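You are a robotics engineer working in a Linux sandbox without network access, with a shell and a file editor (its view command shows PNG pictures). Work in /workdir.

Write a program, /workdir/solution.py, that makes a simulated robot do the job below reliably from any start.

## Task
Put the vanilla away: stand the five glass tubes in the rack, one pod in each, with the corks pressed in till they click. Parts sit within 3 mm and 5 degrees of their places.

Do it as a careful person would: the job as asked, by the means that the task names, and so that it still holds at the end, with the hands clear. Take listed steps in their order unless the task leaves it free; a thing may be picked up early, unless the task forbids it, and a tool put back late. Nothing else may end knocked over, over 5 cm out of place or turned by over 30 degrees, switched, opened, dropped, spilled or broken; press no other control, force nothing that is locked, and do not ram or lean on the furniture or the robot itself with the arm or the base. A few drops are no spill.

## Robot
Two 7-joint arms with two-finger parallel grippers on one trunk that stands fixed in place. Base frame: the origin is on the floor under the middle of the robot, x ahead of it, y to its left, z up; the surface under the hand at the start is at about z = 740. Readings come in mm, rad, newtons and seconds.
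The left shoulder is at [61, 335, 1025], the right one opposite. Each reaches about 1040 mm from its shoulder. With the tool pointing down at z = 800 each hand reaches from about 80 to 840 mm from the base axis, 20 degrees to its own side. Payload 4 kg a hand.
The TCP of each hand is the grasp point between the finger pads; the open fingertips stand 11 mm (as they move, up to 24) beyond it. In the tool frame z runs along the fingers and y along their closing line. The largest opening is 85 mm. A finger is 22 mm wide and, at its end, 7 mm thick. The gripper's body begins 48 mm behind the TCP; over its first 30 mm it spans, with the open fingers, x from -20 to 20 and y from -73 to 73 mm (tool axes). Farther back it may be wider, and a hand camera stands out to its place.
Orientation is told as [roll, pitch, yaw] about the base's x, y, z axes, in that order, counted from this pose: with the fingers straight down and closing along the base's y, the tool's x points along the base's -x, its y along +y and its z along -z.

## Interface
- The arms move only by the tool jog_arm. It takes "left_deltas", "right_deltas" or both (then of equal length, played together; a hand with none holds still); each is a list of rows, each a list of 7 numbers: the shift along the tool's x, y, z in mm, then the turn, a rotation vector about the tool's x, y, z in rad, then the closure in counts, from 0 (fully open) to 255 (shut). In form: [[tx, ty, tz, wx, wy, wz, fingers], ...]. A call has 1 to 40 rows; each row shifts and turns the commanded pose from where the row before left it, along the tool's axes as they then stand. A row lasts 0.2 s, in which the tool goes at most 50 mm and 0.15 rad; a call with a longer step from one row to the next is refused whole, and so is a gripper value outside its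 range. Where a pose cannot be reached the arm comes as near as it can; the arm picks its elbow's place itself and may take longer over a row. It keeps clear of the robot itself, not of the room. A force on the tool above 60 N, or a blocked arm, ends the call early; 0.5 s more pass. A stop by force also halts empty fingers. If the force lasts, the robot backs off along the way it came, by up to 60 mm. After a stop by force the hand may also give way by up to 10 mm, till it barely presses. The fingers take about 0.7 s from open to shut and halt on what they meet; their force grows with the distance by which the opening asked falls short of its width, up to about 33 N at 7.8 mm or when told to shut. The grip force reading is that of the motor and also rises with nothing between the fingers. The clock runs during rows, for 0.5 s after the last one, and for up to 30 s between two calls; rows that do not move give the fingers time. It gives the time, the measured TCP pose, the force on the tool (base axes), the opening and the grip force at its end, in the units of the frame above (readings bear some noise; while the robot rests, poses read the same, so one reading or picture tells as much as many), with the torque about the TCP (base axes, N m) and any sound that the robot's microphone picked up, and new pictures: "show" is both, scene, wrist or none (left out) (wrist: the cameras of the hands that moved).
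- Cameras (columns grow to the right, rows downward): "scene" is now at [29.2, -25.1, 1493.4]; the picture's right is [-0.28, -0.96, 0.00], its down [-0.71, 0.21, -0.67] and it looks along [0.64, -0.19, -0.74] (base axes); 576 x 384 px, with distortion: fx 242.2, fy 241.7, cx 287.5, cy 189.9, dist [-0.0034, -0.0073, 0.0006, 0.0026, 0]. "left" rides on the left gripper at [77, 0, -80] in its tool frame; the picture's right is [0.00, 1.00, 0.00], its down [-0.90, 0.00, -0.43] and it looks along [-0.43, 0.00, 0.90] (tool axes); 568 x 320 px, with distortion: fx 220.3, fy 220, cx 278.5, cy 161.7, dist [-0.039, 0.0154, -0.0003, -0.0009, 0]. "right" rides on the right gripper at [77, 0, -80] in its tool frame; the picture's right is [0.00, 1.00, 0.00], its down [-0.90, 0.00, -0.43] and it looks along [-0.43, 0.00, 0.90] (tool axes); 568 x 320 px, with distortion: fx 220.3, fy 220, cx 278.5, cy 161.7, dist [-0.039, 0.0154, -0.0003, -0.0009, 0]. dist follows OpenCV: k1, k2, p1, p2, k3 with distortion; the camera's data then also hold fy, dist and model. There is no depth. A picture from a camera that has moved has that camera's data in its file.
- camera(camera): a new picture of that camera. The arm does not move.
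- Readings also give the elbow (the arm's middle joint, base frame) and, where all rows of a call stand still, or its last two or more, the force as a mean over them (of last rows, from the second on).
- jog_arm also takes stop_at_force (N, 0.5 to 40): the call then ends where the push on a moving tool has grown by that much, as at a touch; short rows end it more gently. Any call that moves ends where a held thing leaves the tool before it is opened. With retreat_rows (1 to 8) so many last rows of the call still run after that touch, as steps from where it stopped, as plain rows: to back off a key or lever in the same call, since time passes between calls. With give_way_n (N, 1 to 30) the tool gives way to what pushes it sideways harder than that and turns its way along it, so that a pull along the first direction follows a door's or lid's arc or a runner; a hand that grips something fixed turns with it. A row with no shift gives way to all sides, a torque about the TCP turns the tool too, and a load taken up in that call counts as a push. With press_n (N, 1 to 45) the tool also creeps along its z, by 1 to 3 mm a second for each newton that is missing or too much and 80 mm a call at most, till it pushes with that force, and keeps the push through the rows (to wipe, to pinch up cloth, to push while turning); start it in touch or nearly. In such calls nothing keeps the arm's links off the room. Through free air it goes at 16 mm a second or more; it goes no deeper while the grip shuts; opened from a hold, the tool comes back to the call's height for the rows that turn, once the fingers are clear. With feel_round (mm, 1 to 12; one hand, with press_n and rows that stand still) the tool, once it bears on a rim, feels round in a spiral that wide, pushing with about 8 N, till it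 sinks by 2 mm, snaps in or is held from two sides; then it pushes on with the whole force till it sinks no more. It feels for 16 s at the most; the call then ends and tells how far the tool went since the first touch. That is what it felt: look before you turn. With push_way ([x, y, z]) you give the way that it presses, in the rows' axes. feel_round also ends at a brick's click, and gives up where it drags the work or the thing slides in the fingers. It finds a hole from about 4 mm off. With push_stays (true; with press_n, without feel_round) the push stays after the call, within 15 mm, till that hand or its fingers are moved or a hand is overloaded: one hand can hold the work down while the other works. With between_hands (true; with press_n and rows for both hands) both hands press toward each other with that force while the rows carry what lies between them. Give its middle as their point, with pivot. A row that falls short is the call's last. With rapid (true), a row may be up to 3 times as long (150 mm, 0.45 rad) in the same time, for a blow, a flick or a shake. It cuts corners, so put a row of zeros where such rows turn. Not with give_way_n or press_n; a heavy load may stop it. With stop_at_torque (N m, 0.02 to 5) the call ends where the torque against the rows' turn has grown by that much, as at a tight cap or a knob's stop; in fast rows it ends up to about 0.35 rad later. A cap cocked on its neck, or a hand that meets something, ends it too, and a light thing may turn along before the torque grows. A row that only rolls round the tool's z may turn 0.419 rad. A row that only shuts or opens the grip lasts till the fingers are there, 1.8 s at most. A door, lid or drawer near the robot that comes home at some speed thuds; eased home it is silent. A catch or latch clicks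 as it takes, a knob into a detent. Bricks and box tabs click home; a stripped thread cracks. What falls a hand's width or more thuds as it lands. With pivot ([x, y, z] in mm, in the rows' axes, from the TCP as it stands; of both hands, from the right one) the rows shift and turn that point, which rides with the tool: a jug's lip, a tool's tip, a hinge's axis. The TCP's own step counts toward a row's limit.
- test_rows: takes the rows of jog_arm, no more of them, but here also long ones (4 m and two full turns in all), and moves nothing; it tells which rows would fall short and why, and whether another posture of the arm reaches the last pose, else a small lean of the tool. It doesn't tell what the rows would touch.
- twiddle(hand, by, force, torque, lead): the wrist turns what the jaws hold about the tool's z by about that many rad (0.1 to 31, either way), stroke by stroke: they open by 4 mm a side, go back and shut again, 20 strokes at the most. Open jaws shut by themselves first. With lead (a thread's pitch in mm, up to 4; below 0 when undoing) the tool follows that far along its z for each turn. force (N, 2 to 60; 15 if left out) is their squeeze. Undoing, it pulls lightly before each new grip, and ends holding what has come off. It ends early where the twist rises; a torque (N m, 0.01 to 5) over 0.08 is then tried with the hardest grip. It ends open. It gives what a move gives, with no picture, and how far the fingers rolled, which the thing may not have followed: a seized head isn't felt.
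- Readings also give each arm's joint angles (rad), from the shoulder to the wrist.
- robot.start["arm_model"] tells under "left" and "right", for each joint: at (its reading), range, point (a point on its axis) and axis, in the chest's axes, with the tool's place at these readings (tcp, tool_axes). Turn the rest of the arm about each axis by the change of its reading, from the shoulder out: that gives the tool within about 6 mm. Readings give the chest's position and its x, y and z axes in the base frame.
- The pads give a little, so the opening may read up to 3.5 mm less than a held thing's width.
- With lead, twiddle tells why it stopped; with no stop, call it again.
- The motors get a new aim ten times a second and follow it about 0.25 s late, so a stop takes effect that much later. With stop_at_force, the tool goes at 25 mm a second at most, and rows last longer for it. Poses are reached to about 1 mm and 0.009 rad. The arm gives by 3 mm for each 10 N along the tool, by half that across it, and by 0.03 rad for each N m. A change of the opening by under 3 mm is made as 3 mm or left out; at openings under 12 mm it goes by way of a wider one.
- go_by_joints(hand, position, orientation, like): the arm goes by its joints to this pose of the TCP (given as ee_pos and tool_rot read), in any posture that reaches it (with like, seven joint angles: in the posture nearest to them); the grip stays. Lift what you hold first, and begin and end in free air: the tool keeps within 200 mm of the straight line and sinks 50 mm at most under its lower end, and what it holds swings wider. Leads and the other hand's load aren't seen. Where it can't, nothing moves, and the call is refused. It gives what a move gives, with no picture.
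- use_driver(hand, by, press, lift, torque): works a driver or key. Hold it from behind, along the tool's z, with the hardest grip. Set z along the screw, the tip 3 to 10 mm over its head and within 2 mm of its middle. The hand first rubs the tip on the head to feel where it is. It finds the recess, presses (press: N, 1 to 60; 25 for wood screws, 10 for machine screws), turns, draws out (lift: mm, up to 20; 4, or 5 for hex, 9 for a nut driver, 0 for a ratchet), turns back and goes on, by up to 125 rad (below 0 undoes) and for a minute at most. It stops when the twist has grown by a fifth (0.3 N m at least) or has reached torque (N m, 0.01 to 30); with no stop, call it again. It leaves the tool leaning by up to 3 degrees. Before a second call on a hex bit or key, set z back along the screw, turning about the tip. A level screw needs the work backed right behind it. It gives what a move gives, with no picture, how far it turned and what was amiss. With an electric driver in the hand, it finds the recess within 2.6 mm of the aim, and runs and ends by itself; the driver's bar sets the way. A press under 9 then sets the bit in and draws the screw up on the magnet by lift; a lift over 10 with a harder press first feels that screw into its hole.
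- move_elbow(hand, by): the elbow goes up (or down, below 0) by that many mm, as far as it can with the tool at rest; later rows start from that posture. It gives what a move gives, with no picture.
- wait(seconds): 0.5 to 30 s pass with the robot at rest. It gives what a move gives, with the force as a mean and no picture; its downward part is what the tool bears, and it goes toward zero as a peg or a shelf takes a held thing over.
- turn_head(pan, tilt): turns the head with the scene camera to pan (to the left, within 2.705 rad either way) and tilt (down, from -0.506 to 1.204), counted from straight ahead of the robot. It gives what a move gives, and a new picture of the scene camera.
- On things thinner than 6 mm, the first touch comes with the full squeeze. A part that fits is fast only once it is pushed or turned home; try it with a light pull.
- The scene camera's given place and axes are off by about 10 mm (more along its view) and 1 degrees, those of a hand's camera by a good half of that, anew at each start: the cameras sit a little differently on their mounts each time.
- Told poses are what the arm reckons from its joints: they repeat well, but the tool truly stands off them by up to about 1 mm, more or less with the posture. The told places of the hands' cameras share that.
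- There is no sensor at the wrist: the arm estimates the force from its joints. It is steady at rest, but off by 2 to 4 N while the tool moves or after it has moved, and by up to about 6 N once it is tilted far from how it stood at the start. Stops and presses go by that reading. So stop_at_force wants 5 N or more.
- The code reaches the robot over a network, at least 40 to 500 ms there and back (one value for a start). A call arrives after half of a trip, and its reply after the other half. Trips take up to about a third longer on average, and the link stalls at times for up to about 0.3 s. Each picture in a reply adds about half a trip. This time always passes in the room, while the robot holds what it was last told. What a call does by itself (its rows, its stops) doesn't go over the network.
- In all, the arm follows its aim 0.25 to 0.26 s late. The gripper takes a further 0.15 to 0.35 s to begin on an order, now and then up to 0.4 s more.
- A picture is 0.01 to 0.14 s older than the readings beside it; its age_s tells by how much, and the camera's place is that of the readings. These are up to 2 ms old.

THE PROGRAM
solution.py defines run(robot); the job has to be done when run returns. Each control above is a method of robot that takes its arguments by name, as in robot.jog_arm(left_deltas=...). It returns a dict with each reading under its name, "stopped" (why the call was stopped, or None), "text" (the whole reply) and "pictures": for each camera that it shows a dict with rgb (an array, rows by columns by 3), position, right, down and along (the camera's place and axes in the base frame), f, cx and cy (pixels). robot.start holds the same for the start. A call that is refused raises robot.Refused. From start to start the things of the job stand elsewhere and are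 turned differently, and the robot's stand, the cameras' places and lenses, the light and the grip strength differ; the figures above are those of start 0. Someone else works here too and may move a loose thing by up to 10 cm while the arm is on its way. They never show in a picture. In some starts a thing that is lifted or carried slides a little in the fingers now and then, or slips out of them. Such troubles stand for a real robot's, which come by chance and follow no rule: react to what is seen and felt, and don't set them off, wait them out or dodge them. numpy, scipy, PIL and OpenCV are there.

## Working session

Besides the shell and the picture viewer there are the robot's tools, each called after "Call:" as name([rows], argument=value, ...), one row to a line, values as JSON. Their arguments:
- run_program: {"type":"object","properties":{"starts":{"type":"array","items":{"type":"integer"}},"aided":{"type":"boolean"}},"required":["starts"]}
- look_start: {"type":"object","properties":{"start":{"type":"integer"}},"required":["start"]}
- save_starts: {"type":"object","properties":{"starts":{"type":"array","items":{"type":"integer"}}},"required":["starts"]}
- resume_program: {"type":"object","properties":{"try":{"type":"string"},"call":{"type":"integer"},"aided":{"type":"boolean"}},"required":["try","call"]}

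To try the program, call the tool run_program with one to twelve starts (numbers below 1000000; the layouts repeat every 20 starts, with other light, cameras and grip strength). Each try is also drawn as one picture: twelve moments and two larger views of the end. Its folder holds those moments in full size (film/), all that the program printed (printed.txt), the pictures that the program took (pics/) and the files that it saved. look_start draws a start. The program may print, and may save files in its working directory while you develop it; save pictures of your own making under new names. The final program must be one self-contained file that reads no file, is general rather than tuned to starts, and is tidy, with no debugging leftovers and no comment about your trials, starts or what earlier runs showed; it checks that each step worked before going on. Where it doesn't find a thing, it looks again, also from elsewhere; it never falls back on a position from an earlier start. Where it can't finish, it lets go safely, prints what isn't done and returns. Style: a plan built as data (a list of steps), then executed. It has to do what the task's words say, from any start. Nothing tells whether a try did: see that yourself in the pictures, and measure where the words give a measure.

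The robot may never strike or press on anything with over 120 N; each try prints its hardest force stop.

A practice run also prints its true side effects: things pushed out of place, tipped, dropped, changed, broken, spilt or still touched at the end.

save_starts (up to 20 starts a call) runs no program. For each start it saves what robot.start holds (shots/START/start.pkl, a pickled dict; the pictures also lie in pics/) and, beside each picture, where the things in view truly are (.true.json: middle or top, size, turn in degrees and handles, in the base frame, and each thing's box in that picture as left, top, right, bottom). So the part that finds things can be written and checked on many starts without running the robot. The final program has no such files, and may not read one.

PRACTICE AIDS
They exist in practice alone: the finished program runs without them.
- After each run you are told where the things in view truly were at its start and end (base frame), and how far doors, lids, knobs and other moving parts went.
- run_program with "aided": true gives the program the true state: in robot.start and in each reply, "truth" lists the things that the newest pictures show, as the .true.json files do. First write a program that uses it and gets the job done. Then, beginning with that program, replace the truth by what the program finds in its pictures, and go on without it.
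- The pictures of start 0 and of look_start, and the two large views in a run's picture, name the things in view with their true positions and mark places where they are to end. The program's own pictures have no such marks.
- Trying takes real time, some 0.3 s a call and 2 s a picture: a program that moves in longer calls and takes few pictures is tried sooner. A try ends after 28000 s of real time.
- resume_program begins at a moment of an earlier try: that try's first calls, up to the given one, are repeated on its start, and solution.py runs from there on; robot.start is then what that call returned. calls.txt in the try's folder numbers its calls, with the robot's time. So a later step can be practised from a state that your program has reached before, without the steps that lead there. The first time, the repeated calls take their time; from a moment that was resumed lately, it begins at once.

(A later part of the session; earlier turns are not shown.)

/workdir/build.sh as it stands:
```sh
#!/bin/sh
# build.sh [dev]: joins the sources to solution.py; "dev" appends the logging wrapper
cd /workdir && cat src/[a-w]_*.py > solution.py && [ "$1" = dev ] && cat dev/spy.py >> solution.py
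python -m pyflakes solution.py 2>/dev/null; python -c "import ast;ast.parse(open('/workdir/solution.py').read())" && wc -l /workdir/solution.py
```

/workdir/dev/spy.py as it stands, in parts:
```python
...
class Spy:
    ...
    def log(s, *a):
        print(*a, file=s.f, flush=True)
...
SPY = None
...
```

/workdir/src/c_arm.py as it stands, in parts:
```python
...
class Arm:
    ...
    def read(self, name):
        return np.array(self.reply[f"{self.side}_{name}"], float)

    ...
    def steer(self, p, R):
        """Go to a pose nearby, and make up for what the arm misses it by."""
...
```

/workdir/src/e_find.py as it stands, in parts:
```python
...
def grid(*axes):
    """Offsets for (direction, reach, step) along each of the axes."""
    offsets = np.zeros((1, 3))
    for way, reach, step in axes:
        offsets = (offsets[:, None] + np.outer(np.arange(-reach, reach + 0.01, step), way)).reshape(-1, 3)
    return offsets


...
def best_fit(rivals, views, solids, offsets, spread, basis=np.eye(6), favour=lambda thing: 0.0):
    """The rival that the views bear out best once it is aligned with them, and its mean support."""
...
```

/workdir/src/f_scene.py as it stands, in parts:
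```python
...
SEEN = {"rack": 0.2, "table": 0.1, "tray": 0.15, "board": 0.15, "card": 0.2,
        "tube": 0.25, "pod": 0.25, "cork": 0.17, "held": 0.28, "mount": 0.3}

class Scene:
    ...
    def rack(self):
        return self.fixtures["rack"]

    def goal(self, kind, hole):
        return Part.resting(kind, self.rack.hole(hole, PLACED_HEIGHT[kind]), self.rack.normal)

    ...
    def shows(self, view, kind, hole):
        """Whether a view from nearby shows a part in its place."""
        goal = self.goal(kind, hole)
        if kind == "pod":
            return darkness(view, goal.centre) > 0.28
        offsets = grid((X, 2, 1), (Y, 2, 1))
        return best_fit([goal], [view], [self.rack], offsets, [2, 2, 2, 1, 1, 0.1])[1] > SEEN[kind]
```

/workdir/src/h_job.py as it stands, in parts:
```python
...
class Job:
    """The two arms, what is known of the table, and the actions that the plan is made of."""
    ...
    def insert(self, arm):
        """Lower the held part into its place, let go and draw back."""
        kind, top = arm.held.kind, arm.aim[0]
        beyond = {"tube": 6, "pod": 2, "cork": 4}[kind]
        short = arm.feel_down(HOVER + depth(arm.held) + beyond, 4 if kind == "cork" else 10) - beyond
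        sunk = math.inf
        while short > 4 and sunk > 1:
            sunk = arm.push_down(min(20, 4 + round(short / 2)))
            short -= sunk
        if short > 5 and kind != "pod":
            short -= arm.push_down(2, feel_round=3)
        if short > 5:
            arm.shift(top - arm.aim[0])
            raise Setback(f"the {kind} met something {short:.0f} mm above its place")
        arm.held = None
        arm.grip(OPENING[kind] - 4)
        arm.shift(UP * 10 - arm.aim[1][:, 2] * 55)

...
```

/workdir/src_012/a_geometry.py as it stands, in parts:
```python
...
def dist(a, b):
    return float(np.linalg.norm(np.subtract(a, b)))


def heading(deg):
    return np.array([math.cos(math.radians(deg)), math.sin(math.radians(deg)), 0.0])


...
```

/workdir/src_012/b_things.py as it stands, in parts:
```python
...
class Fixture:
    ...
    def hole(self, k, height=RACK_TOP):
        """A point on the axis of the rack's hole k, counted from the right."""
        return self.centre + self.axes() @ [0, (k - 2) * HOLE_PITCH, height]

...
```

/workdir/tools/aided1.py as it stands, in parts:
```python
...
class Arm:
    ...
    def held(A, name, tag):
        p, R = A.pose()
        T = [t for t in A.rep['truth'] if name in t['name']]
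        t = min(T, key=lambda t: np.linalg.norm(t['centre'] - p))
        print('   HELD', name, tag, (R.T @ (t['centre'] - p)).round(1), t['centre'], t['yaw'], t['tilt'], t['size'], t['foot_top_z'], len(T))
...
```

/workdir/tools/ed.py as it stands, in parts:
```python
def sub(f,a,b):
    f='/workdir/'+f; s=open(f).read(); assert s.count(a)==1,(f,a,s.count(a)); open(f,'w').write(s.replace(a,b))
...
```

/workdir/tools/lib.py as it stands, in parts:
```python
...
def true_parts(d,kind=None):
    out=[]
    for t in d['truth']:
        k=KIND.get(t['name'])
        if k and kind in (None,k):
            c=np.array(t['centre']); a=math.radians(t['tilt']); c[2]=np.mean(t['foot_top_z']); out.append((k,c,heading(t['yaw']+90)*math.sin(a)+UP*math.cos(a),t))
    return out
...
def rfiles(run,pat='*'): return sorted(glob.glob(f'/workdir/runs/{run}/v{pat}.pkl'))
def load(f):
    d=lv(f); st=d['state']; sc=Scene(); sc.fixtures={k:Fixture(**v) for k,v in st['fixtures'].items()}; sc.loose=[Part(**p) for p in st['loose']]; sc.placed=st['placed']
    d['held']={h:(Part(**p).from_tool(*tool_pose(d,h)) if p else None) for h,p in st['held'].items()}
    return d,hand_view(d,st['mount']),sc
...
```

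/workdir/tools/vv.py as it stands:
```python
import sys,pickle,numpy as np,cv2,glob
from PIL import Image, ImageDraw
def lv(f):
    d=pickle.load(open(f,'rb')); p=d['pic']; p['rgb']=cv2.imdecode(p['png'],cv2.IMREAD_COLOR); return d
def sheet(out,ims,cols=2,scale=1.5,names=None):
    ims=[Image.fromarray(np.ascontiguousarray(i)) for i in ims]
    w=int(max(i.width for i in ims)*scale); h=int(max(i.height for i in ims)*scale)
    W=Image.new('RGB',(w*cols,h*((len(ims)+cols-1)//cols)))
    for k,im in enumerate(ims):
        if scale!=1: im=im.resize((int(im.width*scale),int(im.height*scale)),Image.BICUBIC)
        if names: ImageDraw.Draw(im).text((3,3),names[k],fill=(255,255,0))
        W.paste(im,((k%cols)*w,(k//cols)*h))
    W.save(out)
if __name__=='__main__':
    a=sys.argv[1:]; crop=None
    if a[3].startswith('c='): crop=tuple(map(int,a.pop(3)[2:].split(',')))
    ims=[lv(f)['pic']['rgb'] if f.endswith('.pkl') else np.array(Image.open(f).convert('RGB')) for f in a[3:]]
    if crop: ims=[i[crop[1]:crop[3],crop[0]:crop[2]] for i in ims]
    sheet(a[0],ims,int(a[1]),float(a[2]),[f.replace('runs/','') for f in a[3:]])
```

```bash
cd /workdir && cat runs/015_start61/printed.txt; awk '/STEP set a cork in tube 1/,0' runs/015_start61/log.txt | grep -v STOCK | grep -v "FIT find_" | grep -v " survey " | cut -c1-210 | grep -n "" | awk -F: '$1>0' | grep -E "STEP|TROUBLE|HELD|FEEL|PUSH|HEARD|RACK|FIT" | cut -c1-200 | head -120
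```

```text
   heard thud at call 379 set a cork in tube 1 lineup
   [call 379] set a cork in tube 1: the cork slipped out of the right hand
   heard thud at call 586 set a cork in tube 5 lineup
   [call 586] set a cork in tube 5: the cork slipped out of the right hand
   [call 656] set a cork in tube 5: the cork had to be set down to be taken anew
   [call 666] press the cork of tube 5 till it clicks: the cork is not felt where it should be
   [call 736] press the cork of tube 5 till it clicks: the cork met something 10 mm above its place
   [call 747] press the cork of tube 5 till it clicks: the cork met something 10 mm above its place
All five tubes are filled and corked.
calls 772 time 1470.9 cpu 183
1:STEP set a cork in tube 1 cpu 89
5:FIT look_again cork 0.22 [ 558.  -479.9  753.5] tilt 0 err [-0.   1.1  0. ] 0.0deg foot [-0.   1.1  0. ] (tilt 0)
6:FIT check cork 0.22 [ 558.  -479.9  753.5] tilt 0 err [-0.   1.1  0. ] 0.0deg foot [-0.   1.1  0. ] (tilt 0)
10:FIT look_again cork 0.27 [ 558.  -479.8  753.5] tilt 0 err [-0.   1.2  0. ] 0.0deg foot [-0.   1.2  0. ] (tilt 0)
11:FIT check cork 0.33 [ 558.  -479.7  753.5] tilt 0 err [-0.   1.3  0. ] 0.0deg foot [-0.   1.3  0. ] (tilt 0)
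15:FEEL closeon  drop 28.0 left -0.4
19:FIT check cork 0.26 [ 557.1 -480.1  753.5] tilt 0 err [-0.9  0.9  0. ] 0.0deg foot [-0.9  0.9  0. ] (tilt 0)
22:  379 696.3 jog r lineup 11 [574.8, -112.3, 960.7] w 0.0 F [1.3, -0.8, 0.8] [-0.12, 0.7, -0.87, 1.41, 0.55, 1.1, 0.04] stopped in row 11 (right hand): the held thing left the tool HEARD thud
23:TROUBLE Lost the cork slipped out of the right hand
27:FIT shows cork 0.09 [579.6 -71.1 919.8] tilt 0 err [113.6 -14.1 166.3] 0.1deg foot [113.6 -14.1 166.3] (tilt 0)
34:FIT look_again cork 0.19 [ 375.7 -253.2  753.5] tilt 0 err [-0.3  0.8  0. ] 0.0deg foot [-0.3  0.8  0. ] (tilt 0)
35:FIT check cork 0.19 [ 376.  -253.4  753.5] tilt 0 err [0.  0.6 0. ] 0.0deg foot [0.  0.6 0. ] (tilt 0)
39:FIT look_again cork 0.22 [ 376.2 -253.6  753.5] tilt 0 err [0.2 0.4 0. ] 0.0deg foot [0.2 0.4 0. ] (tilt 0)
40:FIT check cork 0.25 [ 376.3 -254.   753.5] tilt 0 err [ 0.3 -0.   0. ] 0.0deg foot [ 0.3 -0.   0. ] (tilt 0)
43:FEEL closeon  drop 28.0 left -0.4
48:FIT check cork 0.35 [ 374.8 -253.3  753.5] tilt 0 err [-1.2  0.7  0. ] 0.0deg foot [-1.2  0.7  0. ] (tilt 0)
55:FIT follow_rack rack 0.56 [566.   26.9 740. ]  err [-1.   1.9] 0.4
56:RACK err [-0.8  1.1] 0.2
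57:FIT in_hand cork 0.46 [578.5 -70.5 952.4] tilt 2 err [-0.5 -0.5 -0.1] 3.0deg foot [-0.2  0.2 -0.1] (tilt 1)
58:HELD cork kept prior err [ 0.   0.3 -0.1] 1.0deg foot [-0.1  0.5 -0.1] (tilt 1)
63:FEEL insert cork drop 36.0 left 3.6
66:STEP press the cork of tube 1 till it clicks cpu 114
72:FEEL press  drop 23.0 left 9.2
78:  456 843.2 jog r press 1 [578.9, -68.7, 958.8] w 0.0 F [0.4, -3.4, 24.5] [-0.37, 0.96, -1.45, 1.61, 1.09, 1.02, -0.29]  HEARD snap
80:STEP set a cork in tube 2 cpu 114
85:FIT look_again cork 0.45 [ 468.8 -231.9  763. ] tilt 67 err [-0.2  0.1  0. ] 21.9deg foot [-0.1 -5.   0.5] (tilt 65)
86:FIT check cork 0.45 [ 468.8 -231.9  763. ] tilt 67 err [-0.2  0.1  0. ] 21.9deg foot [-0.1 -5.   0.5] (tilt 65)
90:FIT look_again cork 0.43 [ 468.8 -231.9  762.9] tilt 67 err [-0.2  0.1 -0.1] 21.8deg foot [-0.1 -5.   0.4] (tilt 65)
91:FIT check cork 0.40 [ 468.7 -231.9  762.9] tilt 67 err [-0.3  0.1 -0.1] 21.8deg foot [-0.2 -5.   0.3] (tilt 65)
96:FEEL closeon  drop 28.0 left -0.2
100:FIT check cork 0.37 [ 467.7 -231.7  762.9] tilt 67 err [-1.3  0.3 -0.1] 21.8deg foot [-1.2 -4.8  0.3] (tilt 65)
110:FIT follow_rack rack 0.43 [566.5  24.6 740. ]  err [-0.5 -0.4] 0.2
111:RACK err [-0.6  0.4] 0.2
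112:FIT in_hand cork 0.15 [569.5 -22.2 953.6] tilt 6 err [-3.5  0.8  0.1] 7.2deg foot [-1.9  1.3  0.2] (tilt 1)
113:HELD cork kept prior err [-0.3  1.3  0.3] 1.1deg foot [-0.3  1.6  0.3] (tilt 1)
117:FEEL insert cork drop 36.0 left 3.7
120:STEP press the cork of tube 2 till it clicks cpu 118
124:FEEL press  drop 23.0 left 9.3
130:  494 911.2 jog r press 1 [574.3, -20.5, 958.9] w 0.0 F [0.2, -2.5, 22.7] [-0.11, 0.7, -0.96, 1.57, 0.66, 0.74, -0.09]  HEARD snap
132:STEP set a cork in tube 3 cpu 119
138:FIT look_again cork 0.29 [465.5 -57.  753.5] tilt 0 err [-0.5 -0.  -0. ] 0.0deg foot [-0.5 -0.  -0. ] (tilt 0)
139:FIT check cork 0.29 [465.5 -57.  753.5] tilt 0 err [-0.5 -0.  -0. ] 0.0deg foot [-0.5 -0.  -0. ] (tilt 0)
143:FIT look_again cork 0.26 [465.4 -56.8 753.7] tilt 0 err [-0.6  0.2  0.2] 0.0deg foot [-0.6  0.2  0.2] (tilt 0)
144:FIT check cork 0.21 [465.3 -56.7 753.7] tilt 0 err [-0.7  0.3  0.2] 0.0deg foot [-0.7  0.3  0.2] (tilt 0)
147:FEEL closeon  drop 28.0 left 0.1
152:FIT check cork 0.32 [464.9 -56.4 753.7] tilt 0 err [-1.1  0.6  0.2] 0.0deg foot [-1.1  0.6  0.2] (tilt 0)
159:FIT follow_rack rack 0.56 [566.5  25.2 740. ]  err [-0.5  0.2] 0.3
160:RACK err [-0.6  0.3] 0.2
161:FIT in_hand cork 0.46 [566.7  23.9 952.9] tilt 2 err [-0.3 -0.1 -0.6] 2.1deg foot [-0.   0.3 -0.6] (tilt 0)
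162:HELD cork kept prior err [-0.1  0.3 -0.2] 0.2deg foot [-0.1  0.3 -0.2] (tilt 0)
166:FEEL insert cork drop 36.0 left 3.1
169:STEP press the cork of tube 3 till it clicks cpu 121
175:FEEL press  drop 23.0 left 8.6
181:  531 972.8 jog l press 1 [567.6, 23.2, 958.8] w 0.0 F [1.0, 1.0, 19.0] [-0.17, 0.8, -1.22, 1.62, 1.07, 0.9, -0.67]  HEARD snap
183:STEP set a cork in tube 4 cpu 121
187:FIT look_again cork 0.17 [ 439.2 -474.4  753.5] tilt 0 err [ 0.2  0.6 -0. ] 0.0deg foot [ 0.2  0.6 -0. ] (tilt 0)
188:FIT check cork 0.17 [ 439.2 -474.4  753.5] tilt 0 err [ 0.2  0.6 -0. ] 0.0deg foot [ 0.2  0.6 -0. ] (tilt 0)
192:FIT look_again cork 0.20 [ 439.2 -474.2  753.6] tilt 0 err [0.2 0.8 0.1] 0.0deg foot [0.2 0.8 0.1] (tilt 0)
193:FIT check cork 0.26 [ 439.1 -473.5  753.6] tilt 0 err [0.1 1.5 0.1] 0.0deg foot [0.  1.5 0.1] (tilt 0)
198:FEEL closeon  drop 28.0 left -0.2
203:FIT check cork 0.33 [ 438.4 -474.1  753.6] tilt 0 err [-0.6  0.9  0.1] 0.0deg foot [-0.6  0.9  0.1] (tilt 0)
211:FIT follow_rack rack 0.55 [566.1  25.7 740. ]  err [-0.9  0.7] 0.2
212:RACK err [-0.7  0.5] 0.2
213:FIT in_hand cork 0.44 [557.9  72.5 953.4] tilt 2 err [-1.1 -0.5 -0.1] 2.1deg foot [-0.7 -0.1 -0.1] (tilt 0)
214:HELD cork kept prior err [-0.7 -0.1 -0.1] 0.2deg foot [-0.6 -0.1 -0.1] (tilt 0)
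219:FEEL insert cork drop 36.0 left 3.5
222:STEP press the cork of tube 4 till it clicks cpu 124
227:FEEL press  drop 23.0 left 8.3
233:  569 1035.6 jog l press 1 [561.3, 70.2, 958.9] w 0.0 F [-0.3, 0.9, 19.4] [-0.3, 0.76, -1.25, 1.71, 1.04, 0.86, -0.61]  HEARD snap
235:STEP set a cork in tube 5 cpu 124
239:FIT look_again cork 0.21 [ 610.3 -484.4  753.5] tilt 0 err [0.3 0.6 0. ] 0.0deg foot [0.3 0.6 0. ] (tilt 0)
240:FIT check cork 0.21 [ 610.3 -484.4  753.5] tilt 0 err [0.3 0.6 0. ] 0.0deg foot [0.3 0.6 0. ] (tilt 0)
244:FIT look_again cork 0.25 [ 609.8 -484.3  753.5] tilt 0 err [-0.2  0.7 -0. ] 0.0deg foot [-0.2  0.7 -0. ] (tilt 0)
245:FIT check cork 0.31 [ 609.7 -484.3  753.5] tilt 0 err [-0.3  0.7 -0. ] 0.0deg foot [-0.3  0.7 -0. ] (tilt 0)
249:FEEL closeon  drop 28.0 left -0.3
253:FIT check cork 0.32 [ 609.6 -483.8  753.5] tilt 0 err [-0.4  1.2 -0. ] 0.0deg foot [-0.4  1.2 -0. ] (tilt 0)
257:  586 1063.3 jog r lineup 18 [575.2, -137.9, 1003.1] w 0.0 F [2.1, -0.6, 0.5] [-0.08, 0.67, -0.9, 1.31, 0.64, 1.31, -0.18] stopped in row 13 (right hand): the held thing left the tool HEARD thud
258:TROUBLE Lost the cork slipped out of the right hand
263:FIT shows cork 0.08 [556.7 121.1 920.9] tilt 0 err [-3.3 48.1  1.4] 0.1deg foot [-3.3 48.1  1.4] (tilt 0)
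268:FIT look_again cork 0.50 [ 622.2 -328.6  763.6] tilt 180 err [0.2 0.4 0.1] 0.0deg foot [0.2 0.4 0.1] (tilt 180)
269:FIT check cork 0.50 [ 622.2 -328.6  763.6] tilt 180 err [0.2 0.4 0.1] 0.0deg foot [0.2 0.4 0.1] (tilt 180)
274:FIT look_again cork 0.45 [ 621.8 -327.6  762.5] tilt 180 err [-0.2  1.4 -1. ] 0.0deg foot [-0.2  1.4 -1. ] (tilt 180)
275:FIT check cork 0.40 [ 621.7 -327.4  762.6] tilt 180 err [-0.3  1.6 -0.9] 0.0deg foot [-0.3  1.6 -0.9] (tilt 180)
279:FIT look_again cork 0.49 [ 622.4 -328.2  764. ] tilt 180 err [0.4 0.8 0.5] 0.0deg foot [0.4 0.8 0.5] (tilt 180)
280:FIT check cork 0.48 [ 622.6 -328.   764. ] tilt 180 err [0.6 1.  0.5] 0.0deg foot [0.6 1.  0.5] (tilt 180)
286:FEEL closeon  drop 28.0 left 0.7
290:FIT check cork 0.33 [ 622.8 -327.8  764.1] tilt 180 err [0.8 1.2 0.6] 0.0deg foot [0.8 1.2 0.6] (tilt 180)
297:FEEL setdown cork drop 28.0 left 2.7
300:TROUBLE Setback the cork had to be set down to be taken anew
304:FIT shows cork 0.17 [554.4 121.3 921. ] tilt 0 err [-5.6 48.3  1.5] 0.1deg foot [-5.6 48.3  1.5] (tilt 0)
305:STEP press the cork of tube 5 till it clicks cpu 153
312:FEEL press  drop 23.0 left 0.6
314:TROUBLE Lost the cork is not felt where it should be
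319:FIT shows cork 0.07 [553.  122.2 920.3] tilt 0 err [-7.  49.2  0.8] 0.1deg foot [-7.  49.2  0.8] (tilt 0)
324:FIT look_again cork 0.30 [ 509.6 -151.4  763. ] tilt 67 err [-0.4  1.6  0. ] 127.0deg foot [-24.3  -2.    0.7] (tilt 64)
325:FIT check cork 0.30 [ 509.6 -151.4  763. ] tilt 67 err [-0.4  1.6  0. ] 127.0deg foot [-24.3  -2.    0.6] (tilt 64)
329:FIT look_again cork 0.37 [ 509.8 -151.8  763.4] tilt 67 err [-0.2  1.2  0.4] 126.9deg foot [-24.1  -2.3   1. ] (tilt 64)
330:FIT check cork 0.43 [ 509.9 -151.8  763.4] tilt 67 err [-0.1  1.2  0.4] 126.9deg foot [-24.   -2.3   1. ] (tilt 64)
333:FEEL closeon  drop 28.0 left -0.5
338:FIT check cork 0.50 [ 509.5 -152.   763.3] tilt 67 err [-0.5  1.   0.3] 127.0deg foot [-24.4  -2.5   1. ] (tilt 64)
348:FIT follow_rack rack 0.34 [567.1  24.4 740. ]  err [ 0.1 -0.6] 0.5
349:RACK err [-0.1 -0.1] 0.3
350:FIT in_hand cork 0.21 [557.7 120.9 947.4] tilt 1 err [ 0.7  0.9 -5.6] 1.5deg foot [ 0.6  0.6 -5.6] (tilt 2)
351:HELD cork kept prior err [-1.7  0.5  0.2] 2.1deg foot [-2.1  0.2  0.2] (tilt 2)
355:FEEL insert cork drop 36.0 left 13.9
357:PUSH cork 9 sank 0.2
359:PUSH cork 2 sank 0.2
361:TROUBLE Setback the cork met something 10 mm above its place
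368:FIT follow_rack rack 0.25 [565.9  25.  740. ]  err [-0.1 -0. ] -0.0
369:RACK err [ 0.4 -0.1] 0.1
370:FIT in_hand cork 0.25 [555.1 120.  954.6] tilt 4 err [-0.9  1.   1.1] 2.3deg foot [-0.3  0.8  1.1] (tilt 2)
371:HELD cork kept prior err [-0.9  0.9 -0. ] 1.7deg foot [-1.2  0.6 -0. ] (tilt 2)
374:FEEL insert cork drop 36.0 left 13.9
376:PUSH cork 9 sank 0.6
378:PUSH cork 2 sank -0.2
380:TROUBLE Setback the cork met something 10 mm above its place
387:FIT follow_rack rack 0.31 [566.3  25.  740. ]  err [ 0.3 -1. ] 0.3
388:RACK err [ 0.3 -1. ] 0.2
389:FIT in_hand cork 0.17 [554.4 120.1 953.7] tilt 2 err [-1.6  1.1 -0.3] 1.0deg foot [-1.6  0.8 -0.3] (tilt 2)
390:HELD cork kept prior err [-1.7  1.1 -0.3] 1.8deg foot [-2.   0.8 -0.3] (tilt 2)
```

```bash
cd /workdir && awk '$1>=725 && $1<=760 && /^  [0-9]/' runs/015_start61/log.txt | cut -c1-230; grep -n -A3 -B1 "^ *73[3-5]" runs/015_start61/calls.txt | cut -c1-400 | head -30; grep -h "FIT shows" runs/01[125]_*/log.txt | grep cork | cut -c1-110
```

```text
  725 1357.5 jog r lineup 1 [542.2, 118.9, 964.2] w 26.5 F [2.6, -1.4, 2.0] [0.95, 0.74, -0.26, 1.8, -1.29, -1.07, 0.7]  
  726 1362.1 jog l witness 18 [466.2, 235.0, 971.0] w 10.4 F [-0.2, 1.2, -2.1] [-1.11, 0.78, -1.76, 2.34, 1.52, 0.69, 0.48]  
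  727 1363.3 jog l witness 1 [466.2, 235.2, 970.9] w 10.4 F [-0.4, 1.2, -2.1] [-1.11, 0.78, -1.76, 2.34, 1.52, 0.69, 0.48]  
  728 PIC witness left
  729 1365.0 jog r lineup 1 [542.0, 119.0, 964.3] w 26.5 F [2.5, -0.6, 1.3] [0.95, 0.74, -0.26, 1.79, -1.29, -1.07, 0.71]  
  730 PIC lineup right
  731 1367.3 jog r lineup 2 [542.0, 119.0, 964.3] w 26.5 F [2.4, -0.5, 1.3] [0.95, 0.74, -0.26, 1.79, -1.29, -1.07, 0.71]  
  732 1368.6 jog r lineup 2 [542.0, 117.9, 964.3] w 26.5 F [3.3, -0.3, 1.1] [0.95, 0.74, -0.26, 1.81, -1.28, -1.06, 0.7]  
  733 1371.3 jog r insert 9 [542.4, 118.0, 942.2] w 26.5 F [3.2, -0.3, 2.0] [0.96, 0.78, -0.24, 1.81, -1.24, -1.07, 0.64] stopped in row 9 (right hand): the force on the tool changed 
  734 1374.0 jog r insert 9 [543.4, 118.2, 942.0] w 26.5 F [1.9, -1.5, 8.8] [0.96, 0.79, -0.24, 1.81, -1.23, -1.08, 0.63]  
  735 1391.1 jog r insert 2 [543.8, 115.3, 941.8] w 26.5 F [1.8, -0.8, 6.5] [0.98, 0.79, -0.21, 1.81, -1.24, -1.07, 0.62]  
  736 1392.2 jog r insert 1 [541.0, 117.9, 958.4] w 26.5 F [2.2, -1.8, 0.7] [0.97, 0.74, -0.22, 1.81, -1.27, -1.04, 0.67]  
  737 1393.4 jog r lineup 1 [541.8, 118.3, 964.3] w 26.5 F [2.0, -1.0, -0.4] [0.98, 0.74, -0.22, 1.8, -1.29, -1.04, 0.69]  
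  738 1395.6 jog l witness 6 [535.9, 263.9, 971.8] w 10.4 F [-0.6, -0.1, -1.0] [-1.03, 1.32, -1.9, 1.92, 1.18, 1.08, 1.62]  
  739 1396.7 jog l witness 1 [535.7, 263.8, 971.7] w 10.4 F [-0.8, 0.1, -1.1] [-1.03, 1.32, -1.9, 1.92, 1.18, 1.08, 1.61]  
  740 PIC witness left
  741 1398.4 jog r lineup 1 [541.8, 118.2, 964.5] w 26.5 F [2.1, -2.2, 1.0] [0.98, 0.74, -0.21, 1.8, -1.29, -1.04, 0.69]  
  742 PIC lineup right
  743 1400.5 jog r lineup 2 [541.8, 118.2, 964.5] w 26.5 F [2.0, -2.2, 1.0] [0.98, 0.74, -0.21, 1.8, -1.29, -1.04, 0.69]  
  744 1403.0 jog r insert 9 [542.4, 118.2, 942.4] w 26.5 F [3.0, -2.3, 3.0] [0.99, 0.78, -0.2, 1.81, -1.25, -1.06, 0.63] stopped in row 9 (right hand): the force on the tool changed 
  745 1405.7 jog r insert 9 [542.9, 118.3, 941.8] w 26.5 F [3.2, -2.4, 9.9] [0.99, 0.79, -0.2, 1.81, -1.24, -1.07, 0.61]  
  746 1422.8 jog r insert 2 [542.8, 115.0, 942.0] w 26.5 F [2.8, -2.0, 9.7] [1.01, 0.79, -0.17, 1.81, -1.26, -1.06, 0.61]  
  747 1423.8 jog r insert 1 [541.5, 118.4, 957.9] w 26.5 F [1.4, -2.2, 0.1] [1.0, 0.74, -0.18, 1.8, -1.29, -1.03, 0.67]  
  748 1425.1 jog r lineup 1 [541.2, 118.1, 965.2] w 26.5 F [2.1, -1.2, -0.8] [1.0, 0.73, -0.18, 1.81, -1.3, -1.02, 0.68]  
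  749 1426.5 jog l witness 2 [499.0, 254.3, 971.1] w 10.4 F [1.0, 0.8, -2.8] [-1.14, 1.02, -1.77, 2.16, 1.27, 0.76, 1.14]  
  750 1427.7 jog l witness 1 [499.2, 254.1, 971.3] w 10.4 F [1.1, 0.5, -2.8] [-1.14, 1.02, -1.77, 2.16, 1.27, 0.76, 1.15]  
  751 PIC witness left
  752 1429.4 jog r lineup 1 [541.0, 118.4, 964.8] w 26.5 F [2.2, -1.4, -1.4] [1.0, 0.73, -0.18, 1.81, -1.3, -1.02, 0.68]  
  753 PIC lineup right
  754 1431.5 jog r lineup 2 [541.0, 118.4, 964.8] w 26.5 F [2.2, -1.4, -1.4] [1.0, 0.73, -0.18, 1.81, -1.3, -1.02, 0.68]  
  755 1434.0 jog r insert 9 [541.3, 118.0, 942.2] w 26.5 F [0.9, -1.0, 1.6] [1.01, 0.78, -0.17, 1.82, -1.26, -1.04, 0.62] stopped in row 8 (right hand): the force on the tool changed 
  756 1436.7 jog r insert 9 [541.6, 118.7, 941.9] w 26.5 F [2.7, -1.0, 8.6] [1.02, 0.78, -0.16, 1.82, -1.25, -1.05, 0.6]  
  757 1444.8 jog r insert 2 [541.0, 124.1, 932.6] w 26.5 F [1.9, -1.5, 2.6] [1.02, 0.8, -0.16, 1.8, -1.26, -1.02, 0.61] stopped in row 2 (right hand): it sank and bears again, or i 
  758 1446.4 jog r insert 1 [540.8, 124.0, 931.5] w 34.7 F [2.8, -0.7, 0.4] [1.02, 0.8, -0.16, 1.8, -1.26, -1.03, 0.61]  
  759 1447.7 jog r insert 2 [490.9, 117.8, 963.1] w 34.7 F [2.0, -1.3, 0.2] [1.09, 0.7, -0.2, 1.88, -1.36, -1.08, 0.64]  
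  760 1452.2 jog r park 13 [539.8, -449.2, 999.6] w 34.7 F [1.2, -0.7, 1.2] [-0.6, 0.34, -0.41, 1.66, 0.1, 0.9, 0.17]  
732-732 1368.6 s jog_arm
733:733 1371.3 s jog_arm
734:734 1374.0 s jog_arm
735:735 1391.1 s jog_arm
736-736 1392.2 s jog_arm
737-737 1393.4 s jog_arm
738-738 1395.6 s jog_arm
FIT shows cork 0.09 [601.6  66.8 918.5] tilt 0 err [-3.4 45.8 -1. ] 0.0deg foot [-3.4 45.8 -1. ] (tilt 0)
FIT shows cork 0.11 [658.4  59.8 920.8] tilt 0 err [ 7.4 47.8  1.3] 0.1deg foot [ 7.5 47.8  1.3] (tilt 0)
FIT shows cork 0.10 [655.4  60.3 920.3] tilt 0 err [ 4.4 48.3  0.8] 0.1deg foot [ 4.4 48.3  0.8] (tilt 0)
FIT shows cork 0.13 [656.3  58.4 920.6] tilt 0 err [ 5.3 46.4  1.1] 0.1deg foot [ 5.3 46.4  1.1] (tilt 0)
FIT shows cork 0.11 [657.4  60.5 921. ] tilt 0 err [ 6.4 48.5  1.5] 0.0deg foot [ 6.4 48.5  1.5] (tilt 0)
FIT shows cork 0.10 [654.6  60.3 919.9] tilt 0 err [ 3.6 48.3  0.4] 0.0deg foot [ 3.6 48.3  0.4] (tilt 0)
FIT shows cork 0.09 [665.4 107.2 920.7] tilt 0 err [14.4 95.2  1.2] 0.1deg foot [14.4 95.3  1.2] (tilt 0)
FIT shows cork 0.09 [665.1 107.4 921. ] tilt 0 err [14.1 95.4  1.5] 0.1deg foot [14.1 95.4  1.5] (tilt 0)
FIT shows cork 0.10 [665.4 107.2 920.7] tilt 0 err [14.4 95.2  1.2] 0.1deg foot [14.4 95.2  1.2] (tilt 0)
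FIT shows cork 0.08 [665.4 107.8 920.9] tilt 0 err [14.4 95.8  1.4] 0.1deg foot [14.4 95.8  1.4] (tilt 0)
FIT shows cork 0.10 [665.6 106.6 920.8] tilt 0 err [14.6 94.6  1.3] 0.0deg foot [14.6 94.6  1.3] (tilt 0)
FIT shows cork 0.07 [671.3 152.7 921. ] tilt 0 err [ 20.3 140.7   1.5] 0.1deg foot [ 20.3 140.7   1.5] (tilt 0
FIT shows cork 0.09 [671.2 155.6 921. ] tilt 0 err [ 20.2 143.6   1.5] 0.2deg foot [ 20.2 143.6   1.5] (tilt 0
FIT shows cork 0.10 [670.3 151.8 921. ] tilt 0 err [ 19.3 139.8   1.5] 0.1deg foot [ 19.3 139.8   1.5] (tilt 0
FIT shows cork 0.09 [669.7 151.3 921.2] tilt 0 err [ 18.7 139.3   1.7] 0.0deg foot [ 18.7 139.4   1.7] (tilt 0
FIT shows cork 0.08 [670.5 154.8 921.7] tilt 0 err [ 19.5 142.8   2.2] 0.1deg foot [ 19.5 142.8   2.2] (tilt 0
FIT shows cork 0.09 [ 549.5 -102.4  920.7] tilt 0 err [-4.5 45.6  1.2] 0.2deg foot [-4.5 45.6  1.2] (tilt 0)
FIT shows cork 0.08 [591.  -45.8 920.3] tilt 0 err [ 2.  47.2  0.8] 0.2deg foot [ 2.1 47.2  0.8] (tilt 0)
FIT shows cork 0.11 [596.6 -48.7 919.4] tilt 0 err [ 7.6 44.3 -0.1] 0.1deg foot [ 7.6 44.3 -0.1] (tilt 0)
FIT shows cork 0.06 [643.9 110.5 919.6] tilt 0 err [-4.1 47.5  0.1] 0.0deg foot [-4.1 47.5  0.1] (tilt 0)
FIT shows cork 0.14 [606.    9.3 920.6] tilt 0 err [ 5.  46.3  1.1] 0.1deg foot [ 5.  46.3  1.1] (tilt 0)
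FIT shows cork 0.10 [648.   10.  919.6] tilt 0 err [ 5.  46.   0.1] 0.1deg foot [ 5.  46.1  0.1] (tilt 0)
FIT shows cork 0.03 [ 545.5 -103.7  920.7] tilt 0 err [ 2.5 46.3  1.2] 0.0deg foot [ 2.5 46.3  1.2] (tilt 0)
FIT shows cork 0.06 [ 542.6 -102.7  921.1] tilt 0 err [-0.4 47.3  1.6] 0.1deg foot [-0.4 47.3  1.6] (tilt 0)
FIT shows cork 0.15 [542.2   4.4 920. ] tilt 0 err [-5.8 50.4  0.5] 0.3deg foot [-5.9 50.4  0.5] (tilt 0)
FIT shows cork 0.14 [545.6   1.4 920.8] tilt 0 err [-2.4 47.4  1.3] 0.1deg foot [-2.4 47.4  1.3] (tilt 0)
FIT shows cork 0.09 [579.6 -71.1 919.8] tilt 0 err [113.6 -14.1 166.3] 0.1deg foot [113.6 -14.1 166.3] (tilt 0
FIT shows cork 0.08 [556.7 121.1 920.9] tilt 0 err [-3.3 48.1  1.4] 0.1deg foot [-3.3 48.1  1.4] (tilt 0)
FIT shows cork 0.17 [554.4 121.3 921. ] tilt 0 err [-5.6 48.3  1.5] 0.1deg foot [-5.6 48.3  1.5] (tilt 0)
FIT shows cork 0.07 [553.  122.2 920.3] tilt 0 err [-7.  49.2  0.8] 0.1deg foot [-7.  49.2  0.8] (tilt 0)
FIT shows cork 0.16 [566.8   3.4 919.9] tilt 0 err [ 1.8 49.4  0.4] 0.2deg foot [ 1.9 49.5  0.4] (tilt 0)
FIT shows cork 0.08 [550.4 -98.2 920.8] tilt 0 err [-1.6 50.8  1.3] 0.1deg foot [-1.7 50.8  1.3] (tilt 0)
FIT shows cork 0.09 [ 550.1 -102.5  920. ] tilt 0 err [-1.9 46.5  0.5] 0.0deg foot [-1.9 46.5  0.5] (tilt 0)
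```

```bash
cd /workdir && ls runs/015_start61 | grep -E "v07[2-6]"; cat > /tmp/v29.py <<'EOF'
exec(open('/workdir/tools/lib.py').read())
for f in rfiles('015_start61','07[2-6]*lineup*')+rfiles('015_start61','07[2-6]*witness*'):
    d,v,sc=load(f)
    print(f[-30:], 'hole',sc.rack.hole(4,178).round(1))
    for t in d['truth']:
        if t['name'] in('glass tube','cork stopper','whole vanilla pod') and t['centre'][1]>100: print('   ',t['name'],t['centre'],t['tilt'],t['yaw'],t['foot_top_z'])
EOF
python /tmp/v29.py
```

```text
v0721_closeon_right.pkl
v0728_witness_left.pkl
v0730_lineup_right.pkl
v0740_witness_left.pkl
v0742_lineup_right.pkl
v0751_witness_left.pkl
v0753_lineup_right.pkl
start61/v0730_lineup_right.pkl hole [554.9 120.7 918. ]
    glass tube [553.0, 120.0, 838.0] 0 -137.0 [758.0, 918.0]
    whole vanilla pod [553.0, 117.0, 829.0] 4 -42.0 [762.0, 896.0]
    cork stopper [557.0, 120.0, 953.0] 2 131.0 [939.0, 967.0]
start61/v0742_lineup_right.pkl hole [554.8 120.1 918. ]
    glass tube [554.0, 121.0, 838.0] 0 -137.0 [758.0, 918.0]
    whole vanilla pod [557.0, 119.0, 829.0] 4 -42.0 [762.0, 896.0]
    cork stopper [556.0, 119.0, 954.0] 2 131.0 [939.0, 968.0]
start61/v0753_lineup_right.pkl hole [554.5 120.2 918. ]
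    glass tube [554.0, 121.0, 838.0] 0 -136.0 [758.0, 918.0]
    whole vanilla pod [557.0, 118.0, 829.0] 4 -41.0 [762.0, 896.0]
    cork stopper [556.0, 119.0, 954.0] 2 131.0 [940.0, 968.0]
start61/v0728_witness_left.pkl hole [554.9 120.7 918. ]
    glass tube [553.0, 120.0, 838.0] 0 -137.0 [758.0, 918.0]
    whole vanilla pod [553.0, 117.0, 829.0] 4 -42.0 [762.0, 896.0]
    cork stopper [557.0, 120.0, 953.0] 2 131.0 [939.0, 967.0]
start61/v0740_witness_left.pkl hole [554.8 120.1 918. ]
    glass tube [554.0, 121.0, 838.0] 0 -137.0 [758.0, 918.0]
    whole vanilla pod [557.0, 119.0, 829.0] 4 -42.0 [762.0, 896.0]
    cork stopper [556.0, 119.0, 954.0] 2 131.0 [939.0, 968.0]
start61/v0751_witness_left.pkl hole [554.5 120.2 918. ]
    glass tube [554.0, 121.0, 838.0] 0 -136.0 [758.0, 918.0]
    whole vanilla pod [557.0, 118.0, 829.0] 4 -41.0 [762.0, 896.0]
    cork stopper [556.0, 119.0, 954.0] 2 131.0 [940.0, 968.0]
```

```bash
cd /workdir && cat > /tmp/v30.py <<'EOF'
exec(open('/workdir/tools/lib.py').read())
import re
for f in sorted(glob.glob('/workdir/runs/01[25]_*/v*_witness_*.pkl')):
    d=pickle.load(open(f,'rb')); st=d['state']['step']
    if 'cork' not in st: continue
    d,v,sc=load(f); k=int(re.search(r'tube (\d)',st).group(1))-1
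    out=[]
    for h in range(5):
        g=sc.goal('cork',h)
        there=any(dist(P[1],g.centre)<8 for P in true_parts(d,'cork'))
        s=best_fit([g],[v],[sc.rack],grid((X,2,1),(Y,2,1)),[2,2,2,1,1,.1])[1]
        if abs(h-k)<=1: out.append(('*' if there else ' ')+('T' if h==k else ' ')+'%.2f'%s)
    print(f[14:50],any(d['held'].values()),' '.join(out))
EOF
python /tmp/v30.py
```

```text
012_start43/v0480_witness_right.pkl False * 0.35  T0.08   0.09
012_start43/v0543_witness_right.pkl False * 0.40  T0.11   0.03
012_start43/v0561_witness_left.pkl True * 0.14  T0.18   0.09
012_start44/v0566_witness_left.pkl True * 0.22  T0.13
012_start45/v0512_witness_left.pkl False * 0.53  T0.06   0.05
012_start48/v0502_witness_left.pkl False * 0.59  T0.14   0.09
012_start56/v0441_witness_left.pkl False * 0.53  T0.10   0.06
012_start57/v0602_witness_right.pkl False * 0.31  T0.03   0.02
012_start57/v0608_witness_right.pkl False * 0.34  T0.06   0.07
012_start57/v0769_witness_left.pkl True * 0.08  T0.08
012_start59/v0543_witness_left.pkl False * 0.52  T0.15
012_start59/v0594_witness_left.pkl False * 0.50  T0.14
012_start59/v0653_witness_left.pkl True * 0.13  T0.16
015_start61/v0382_witness_right.pkl False  T0.09   0.07
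015_start61/v0478_witness_left.pkl True * 0.12  T0.09   0.18
015_start61/v0590_witness_left.pkl False * 0.50  T0.08
015_start61/v0659_witness_left.pkl False * 0.50  T0.17
015_start61/v0670_witness_left.pkl False * 0.47  T0.07
015_start61/v0728_witness_left.pkl True * 0.19  T0.13
015_start61/v0740_witness_left.pkl True * 0.12  T0.16
015_start61/v0751_witness_left.pkl True * -0.00  T0.07
015_start64/v0543_witness_left.pkl True * 0.02  T0.06
015_start71/v0438_witness_left.pkl False * 0.55  T0.16   0.04
015_start71/v0497_witness_left.pkl True * 0.11  T0.18   0.05
015_start73/v0568_witness_left.pkl True * 0.09  T0.09
015_start77/v0428_witness_right.pkl False * 0.37  T0.08   0.02
015_start77/v0434_witness_right.pkl False * 0.44  T0.09   0.04
015_start77/v0561_witness_left.pkl True * 0.06  T0.08   0.13
015_start79/v0536_witness_left.pkl True * 0.14  T0.07
```

```bash
cd /workdir && cat > /tmp/e3.py <<'EOF'
exec(open('/workdir/tools/ed.py').read())
sub('src/f_scene.py','"held": 0.28, "mount": 0.3}','"held": 0.28, "placed": 0.25, "mount": 0.3}')
sub('src/f_scene.py','[2, 2, 2, 1, 1, 0.1])[1] > SEEN[kind]','[2, 2, 2, 1, 1, 0.1])[1] > SEEN["placed"]')
sub('src/h_job.py','feel_round=3','feel_round=5')
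EOF
python /tmp/e3.py; cp dev/spy.py dev/spy_plain.py; cat >> dev/spy.py <<'EOF'
_insert = Job.insert
def _off_insert(self, arm):
    if arm.held.kind == 'cork' and self.tries == 0 and SPY.step[-1] in '24':
        off = 3.5 * heading(1000 * SPY.start['right_ee_pos'][0] + 137 * int(SPY.step[-1])); SPY.log('INJECT', off); arm.steer(arm.aim[0] + off, arm.aim[1])
    return _insert(self, arm)
Job.insert = _off_insert
EOF
./build.sh; cat tools/dry.py | head -70; (python tools/dry.py 0 7 > /tmp/d1.txt 2>&1 & python tools/dry.py 14 17 > /tmp/d2.txt 2>&1; wait); tail -n 20 /tmp/d1.txt /tmp/d2.txt
```

```text
1511 /workdir/solution.py
# kinematic dry run of the job with the vision replaced by the truth
import sys,os,warnings; warnings.simplefilter('ignore')
exec(open('/workdir/tools/lib.py').read())
import fake
def main(n):
    F=fake.Fake(n); d=dict(truth=F.T)
    def parts(): 
        out=[]
        for P in true_parts(d):
            Q=tp(P)
            if Q.kind=='cork' and Q.axis[2]>.99: Q=Part.resting('cork',Q.centre)
            out.append(Q)
        return out
    rack=true_rack(d); P0=parts()
    def mid(kind):
        Q=[P for P in P0 if P.kind==kind]; return at_height(np.mean([P.centre for P in Q],0),TABLE),Q[0].az
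    c,a=mid('pod'); fx=dict(rack=rack,table=Fixture('table',np.array([min(450,min(P.centre[0] for P in P0)-15)+350,0,TABLE]),0),tray=Fixture('tray',*mid('tube')),board=Fixture('board',c-heading(a)*41,a),card=Fixture('card',rack.centre+X*215,0))
    Arm.look=lambda s: 1
    Scene.guesses=lambda s,v,k:[rack]
    globals()['calibrate']=lambda l,r,m:(np.zeros(6),rack,.5); globals()['rough_mount']=lambda v:np.zeros(6); Scene.find_fixture=lambda s,v,k:s.fixtures.update(rack=rack)
    def ts(s,v,h): s.fixtures.update(fx); s.loose=[P for P in parts() if P.centre[2]<790]
    Scene.take_stock=ts
    Scene.look_again=lambda s,p,v:p
    Scene.check=Scene.follow_rack=lambda s,*a:None
    Scene.in_hand=lambda s,h,*a:h
    Scene.shows=lambda *a:True
    class V: 
        def __init__(s,side): s.side=side
        def remount(s,m): pass
    Arm.look=lambda s: V(s.side)
    fd=FD; lg=[]
    def feel(s,drop,step=8):
        if drop==23: s.heard='snap'; fd(s,15); return 8
        if s.held:
            r=fd(s,drop-4); q=s.read('joint angles'); lg.append(f"{s.held.kind[0]}{s.side[0]} t{upright_tilt(s.held):.0f} sw{-OUTWARD[s.side]*(azimuth(s.aim[1][:,2])-rack.normal):.0f} q6={q[5]:.1f}"); return r
        r=fd(s,drop); lg.append(f"[{azimuth(s.aim[1][:,0]):.0f},{angle(s.aim[1][:,2],-UP):.0f},{s.read('joint angles')[5]:.1f}]"); return r
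    Arm.feel_down=feel
    gj=F.go_by_joints; cnt=[0]
    def g(**k): cnt[0]+=1; return gj(**k)
    F.go_by_joints=g
    ja=F.jog_arm
    def j(**k):
        h='left' if 'left_deltas' in k else 'right'
        if k[h+'_deltas'][-1][6]==255 and h not in F.held and F.cmd[h][0][2]>850: k[h+'_deltas'][-1][6]=254
        return ja(**k)
    F.jog_arm=j
    t=time.time(); run(F); print(n,'sim %.0f'%F.t,'cpu %.0f'%(time.time()-t),'joints',cnt[0],' '.join(lg))
FD=Arm.feel_down
for n in map(int,sys.argv[1:]): main(n)
==> /tmp/d1.txt <==
All five tubes are filled and corked.
0 sim 612 cpu 30 joints 38 [-7,0,1.1] tl t90 sw45 q6=-1.5 [-7,0,1.0] tl t90 sw45 q6=-1.6 [-7,0,1.0] tl t90 sw45 q6=-1.7 [-7,0,1.0] tl t90 sw45 q6=-1.7 [-7,0,1.1] tl t90 sw45 q6=-1.7 [-1,0,1.0] pr t90 sw45 q6=-1.3 [-1,0,1.0] pr t90 sw45 q6=-1.2 [-1,0,1.0] pr t90 sw45 q6=-0.9 [-1,0,1.0] pr t90 sw45 q6=-1.1 [-1,0,1.1] pr t90 sw45 q6=-1.0 [-30,12,0.4] cr t12 sw45 q6=1.0 [0,12,0.4] cr t12 sw45 q6=1.2 [0,12,0.9] cr t12 sw45 q6=1.2 [0,12,0.6] cr t12 sw45 q6=1.3 [0,12,0.4] cr t12 sw45 q6=1.3
All five tubes are filled and corked.
7 sim 567 cpu 29 joints 25 [-4,0,1.0] tl t90 sw45 q6=-1.3 [-4,0,0.9] tl t90 sw45 q6=-1.1 [-4,0,0.8] tl t90 sw45 q6=-0.8 [-4,0,0.8] tl t90 sw45 q6=-1.1 [-4,0,0.9] tl t90 sw45 q6=-0.6 [0,0,1.0] pr t90 sw45 q6=-1.6 [0,0,1.0] pr t90 sw45 q6=-1.6 [0,0,0.9] pr t90 sw45 q6=-1.8 [0,0,0.9] pr t90 sw65 q6=-1.4 [0,0,0.9] pr t90 sw20 q6=-2.0 [60,12,0.5] cr t12 sw45 q6=1.0 [0,12,0.3] cr t12 sw45 q6=1.1 [0,12,0.6] cl t12 sw45 q6=1.1 [0,12,0.5] cr t12 sw45 q6=1.3 [0,12,0.3] cr t12 sw45 q6=1.4

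==> /tmp/d2.txt <==
All five tubes are filled and corked.
14 sim 582 cpu 28 joints 28 [-6,0,1.2] tl t90 sw45 q6=-1.5 [-6,0,1.1] tl t90 sw45 q6=-1.3 [-6,0,1.0] tl t90 sw45 q6=-1.1 [-6,0,0.9] tl t90 sw45 q6=-0.9 [-6,0,0.9] tl t90 sw45 q6=-0.7 [-2,0,1.2] pr t90 sw45 q6=-1.3 [-2,0,1.2] pr t90 sw45 q6=-1.4 [-2,0,1.1] pr t90 sw45 q6=-1.4 [-2,0,1.1] pr t90 sw45 q6=-1.5 [-2,0,1.1] pr t90 sw45 q6=-1.4 [0,12,0.7] cl t12 sw45 q6=1.2 [-30,12,0.9] cl t12 sw45 q6=1.1 [0,12,0.4] cr t12 sw45 q6=1.4 [0,12,0.5] cl t12 sw45 q6=1.1 [0,25,0.8] cr t25 sw45 q6=1.2
set a cork in tube 3: the cork had to be set down to be taken anew
set a cork in tube 4: the fingers did not close on a cork
All five tubes are filled and corked.
17 sim 642 cpu 35 joints 38 [-5,0,1.0] tl t90 sw45 q6=-1.7 [-5,0,0.9] tl t90 sw45 q6=-1.7 [-5,0,0.9] tl t90 sw45 q6=-1.8 [-5,0,0.9] tl t90 sw45 q6=-1.8 [-5,0,1.1] tl t90 sw55 q6=-1.5 [0,0,1.0] pr t90 sw45 q6=-1.6 [0,0,1.0] pr t90 sw45 q6=-1.5 [0,0,0.9] pr t90 sw45 q6=-1.3 [0,0,0.9] pr t90 sw45 q6=-0.9 [0,0,0.9] pr t90 sw45 q6=-1.2 [0,12,0.4] cr t12 sw45 q6=1.0 [0,12,0.4] cr t12 sw45 q6=1.0 [1,45,-0.5] cr t-135 sw-3 q6=1.0 [-180,15,1.0] [90,12,0.9] cr t12 sw45 q6=1.1
```

```bash
cd /workdir && ./build.sh dev
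```

```text
1597 /workdir/solution.py
```

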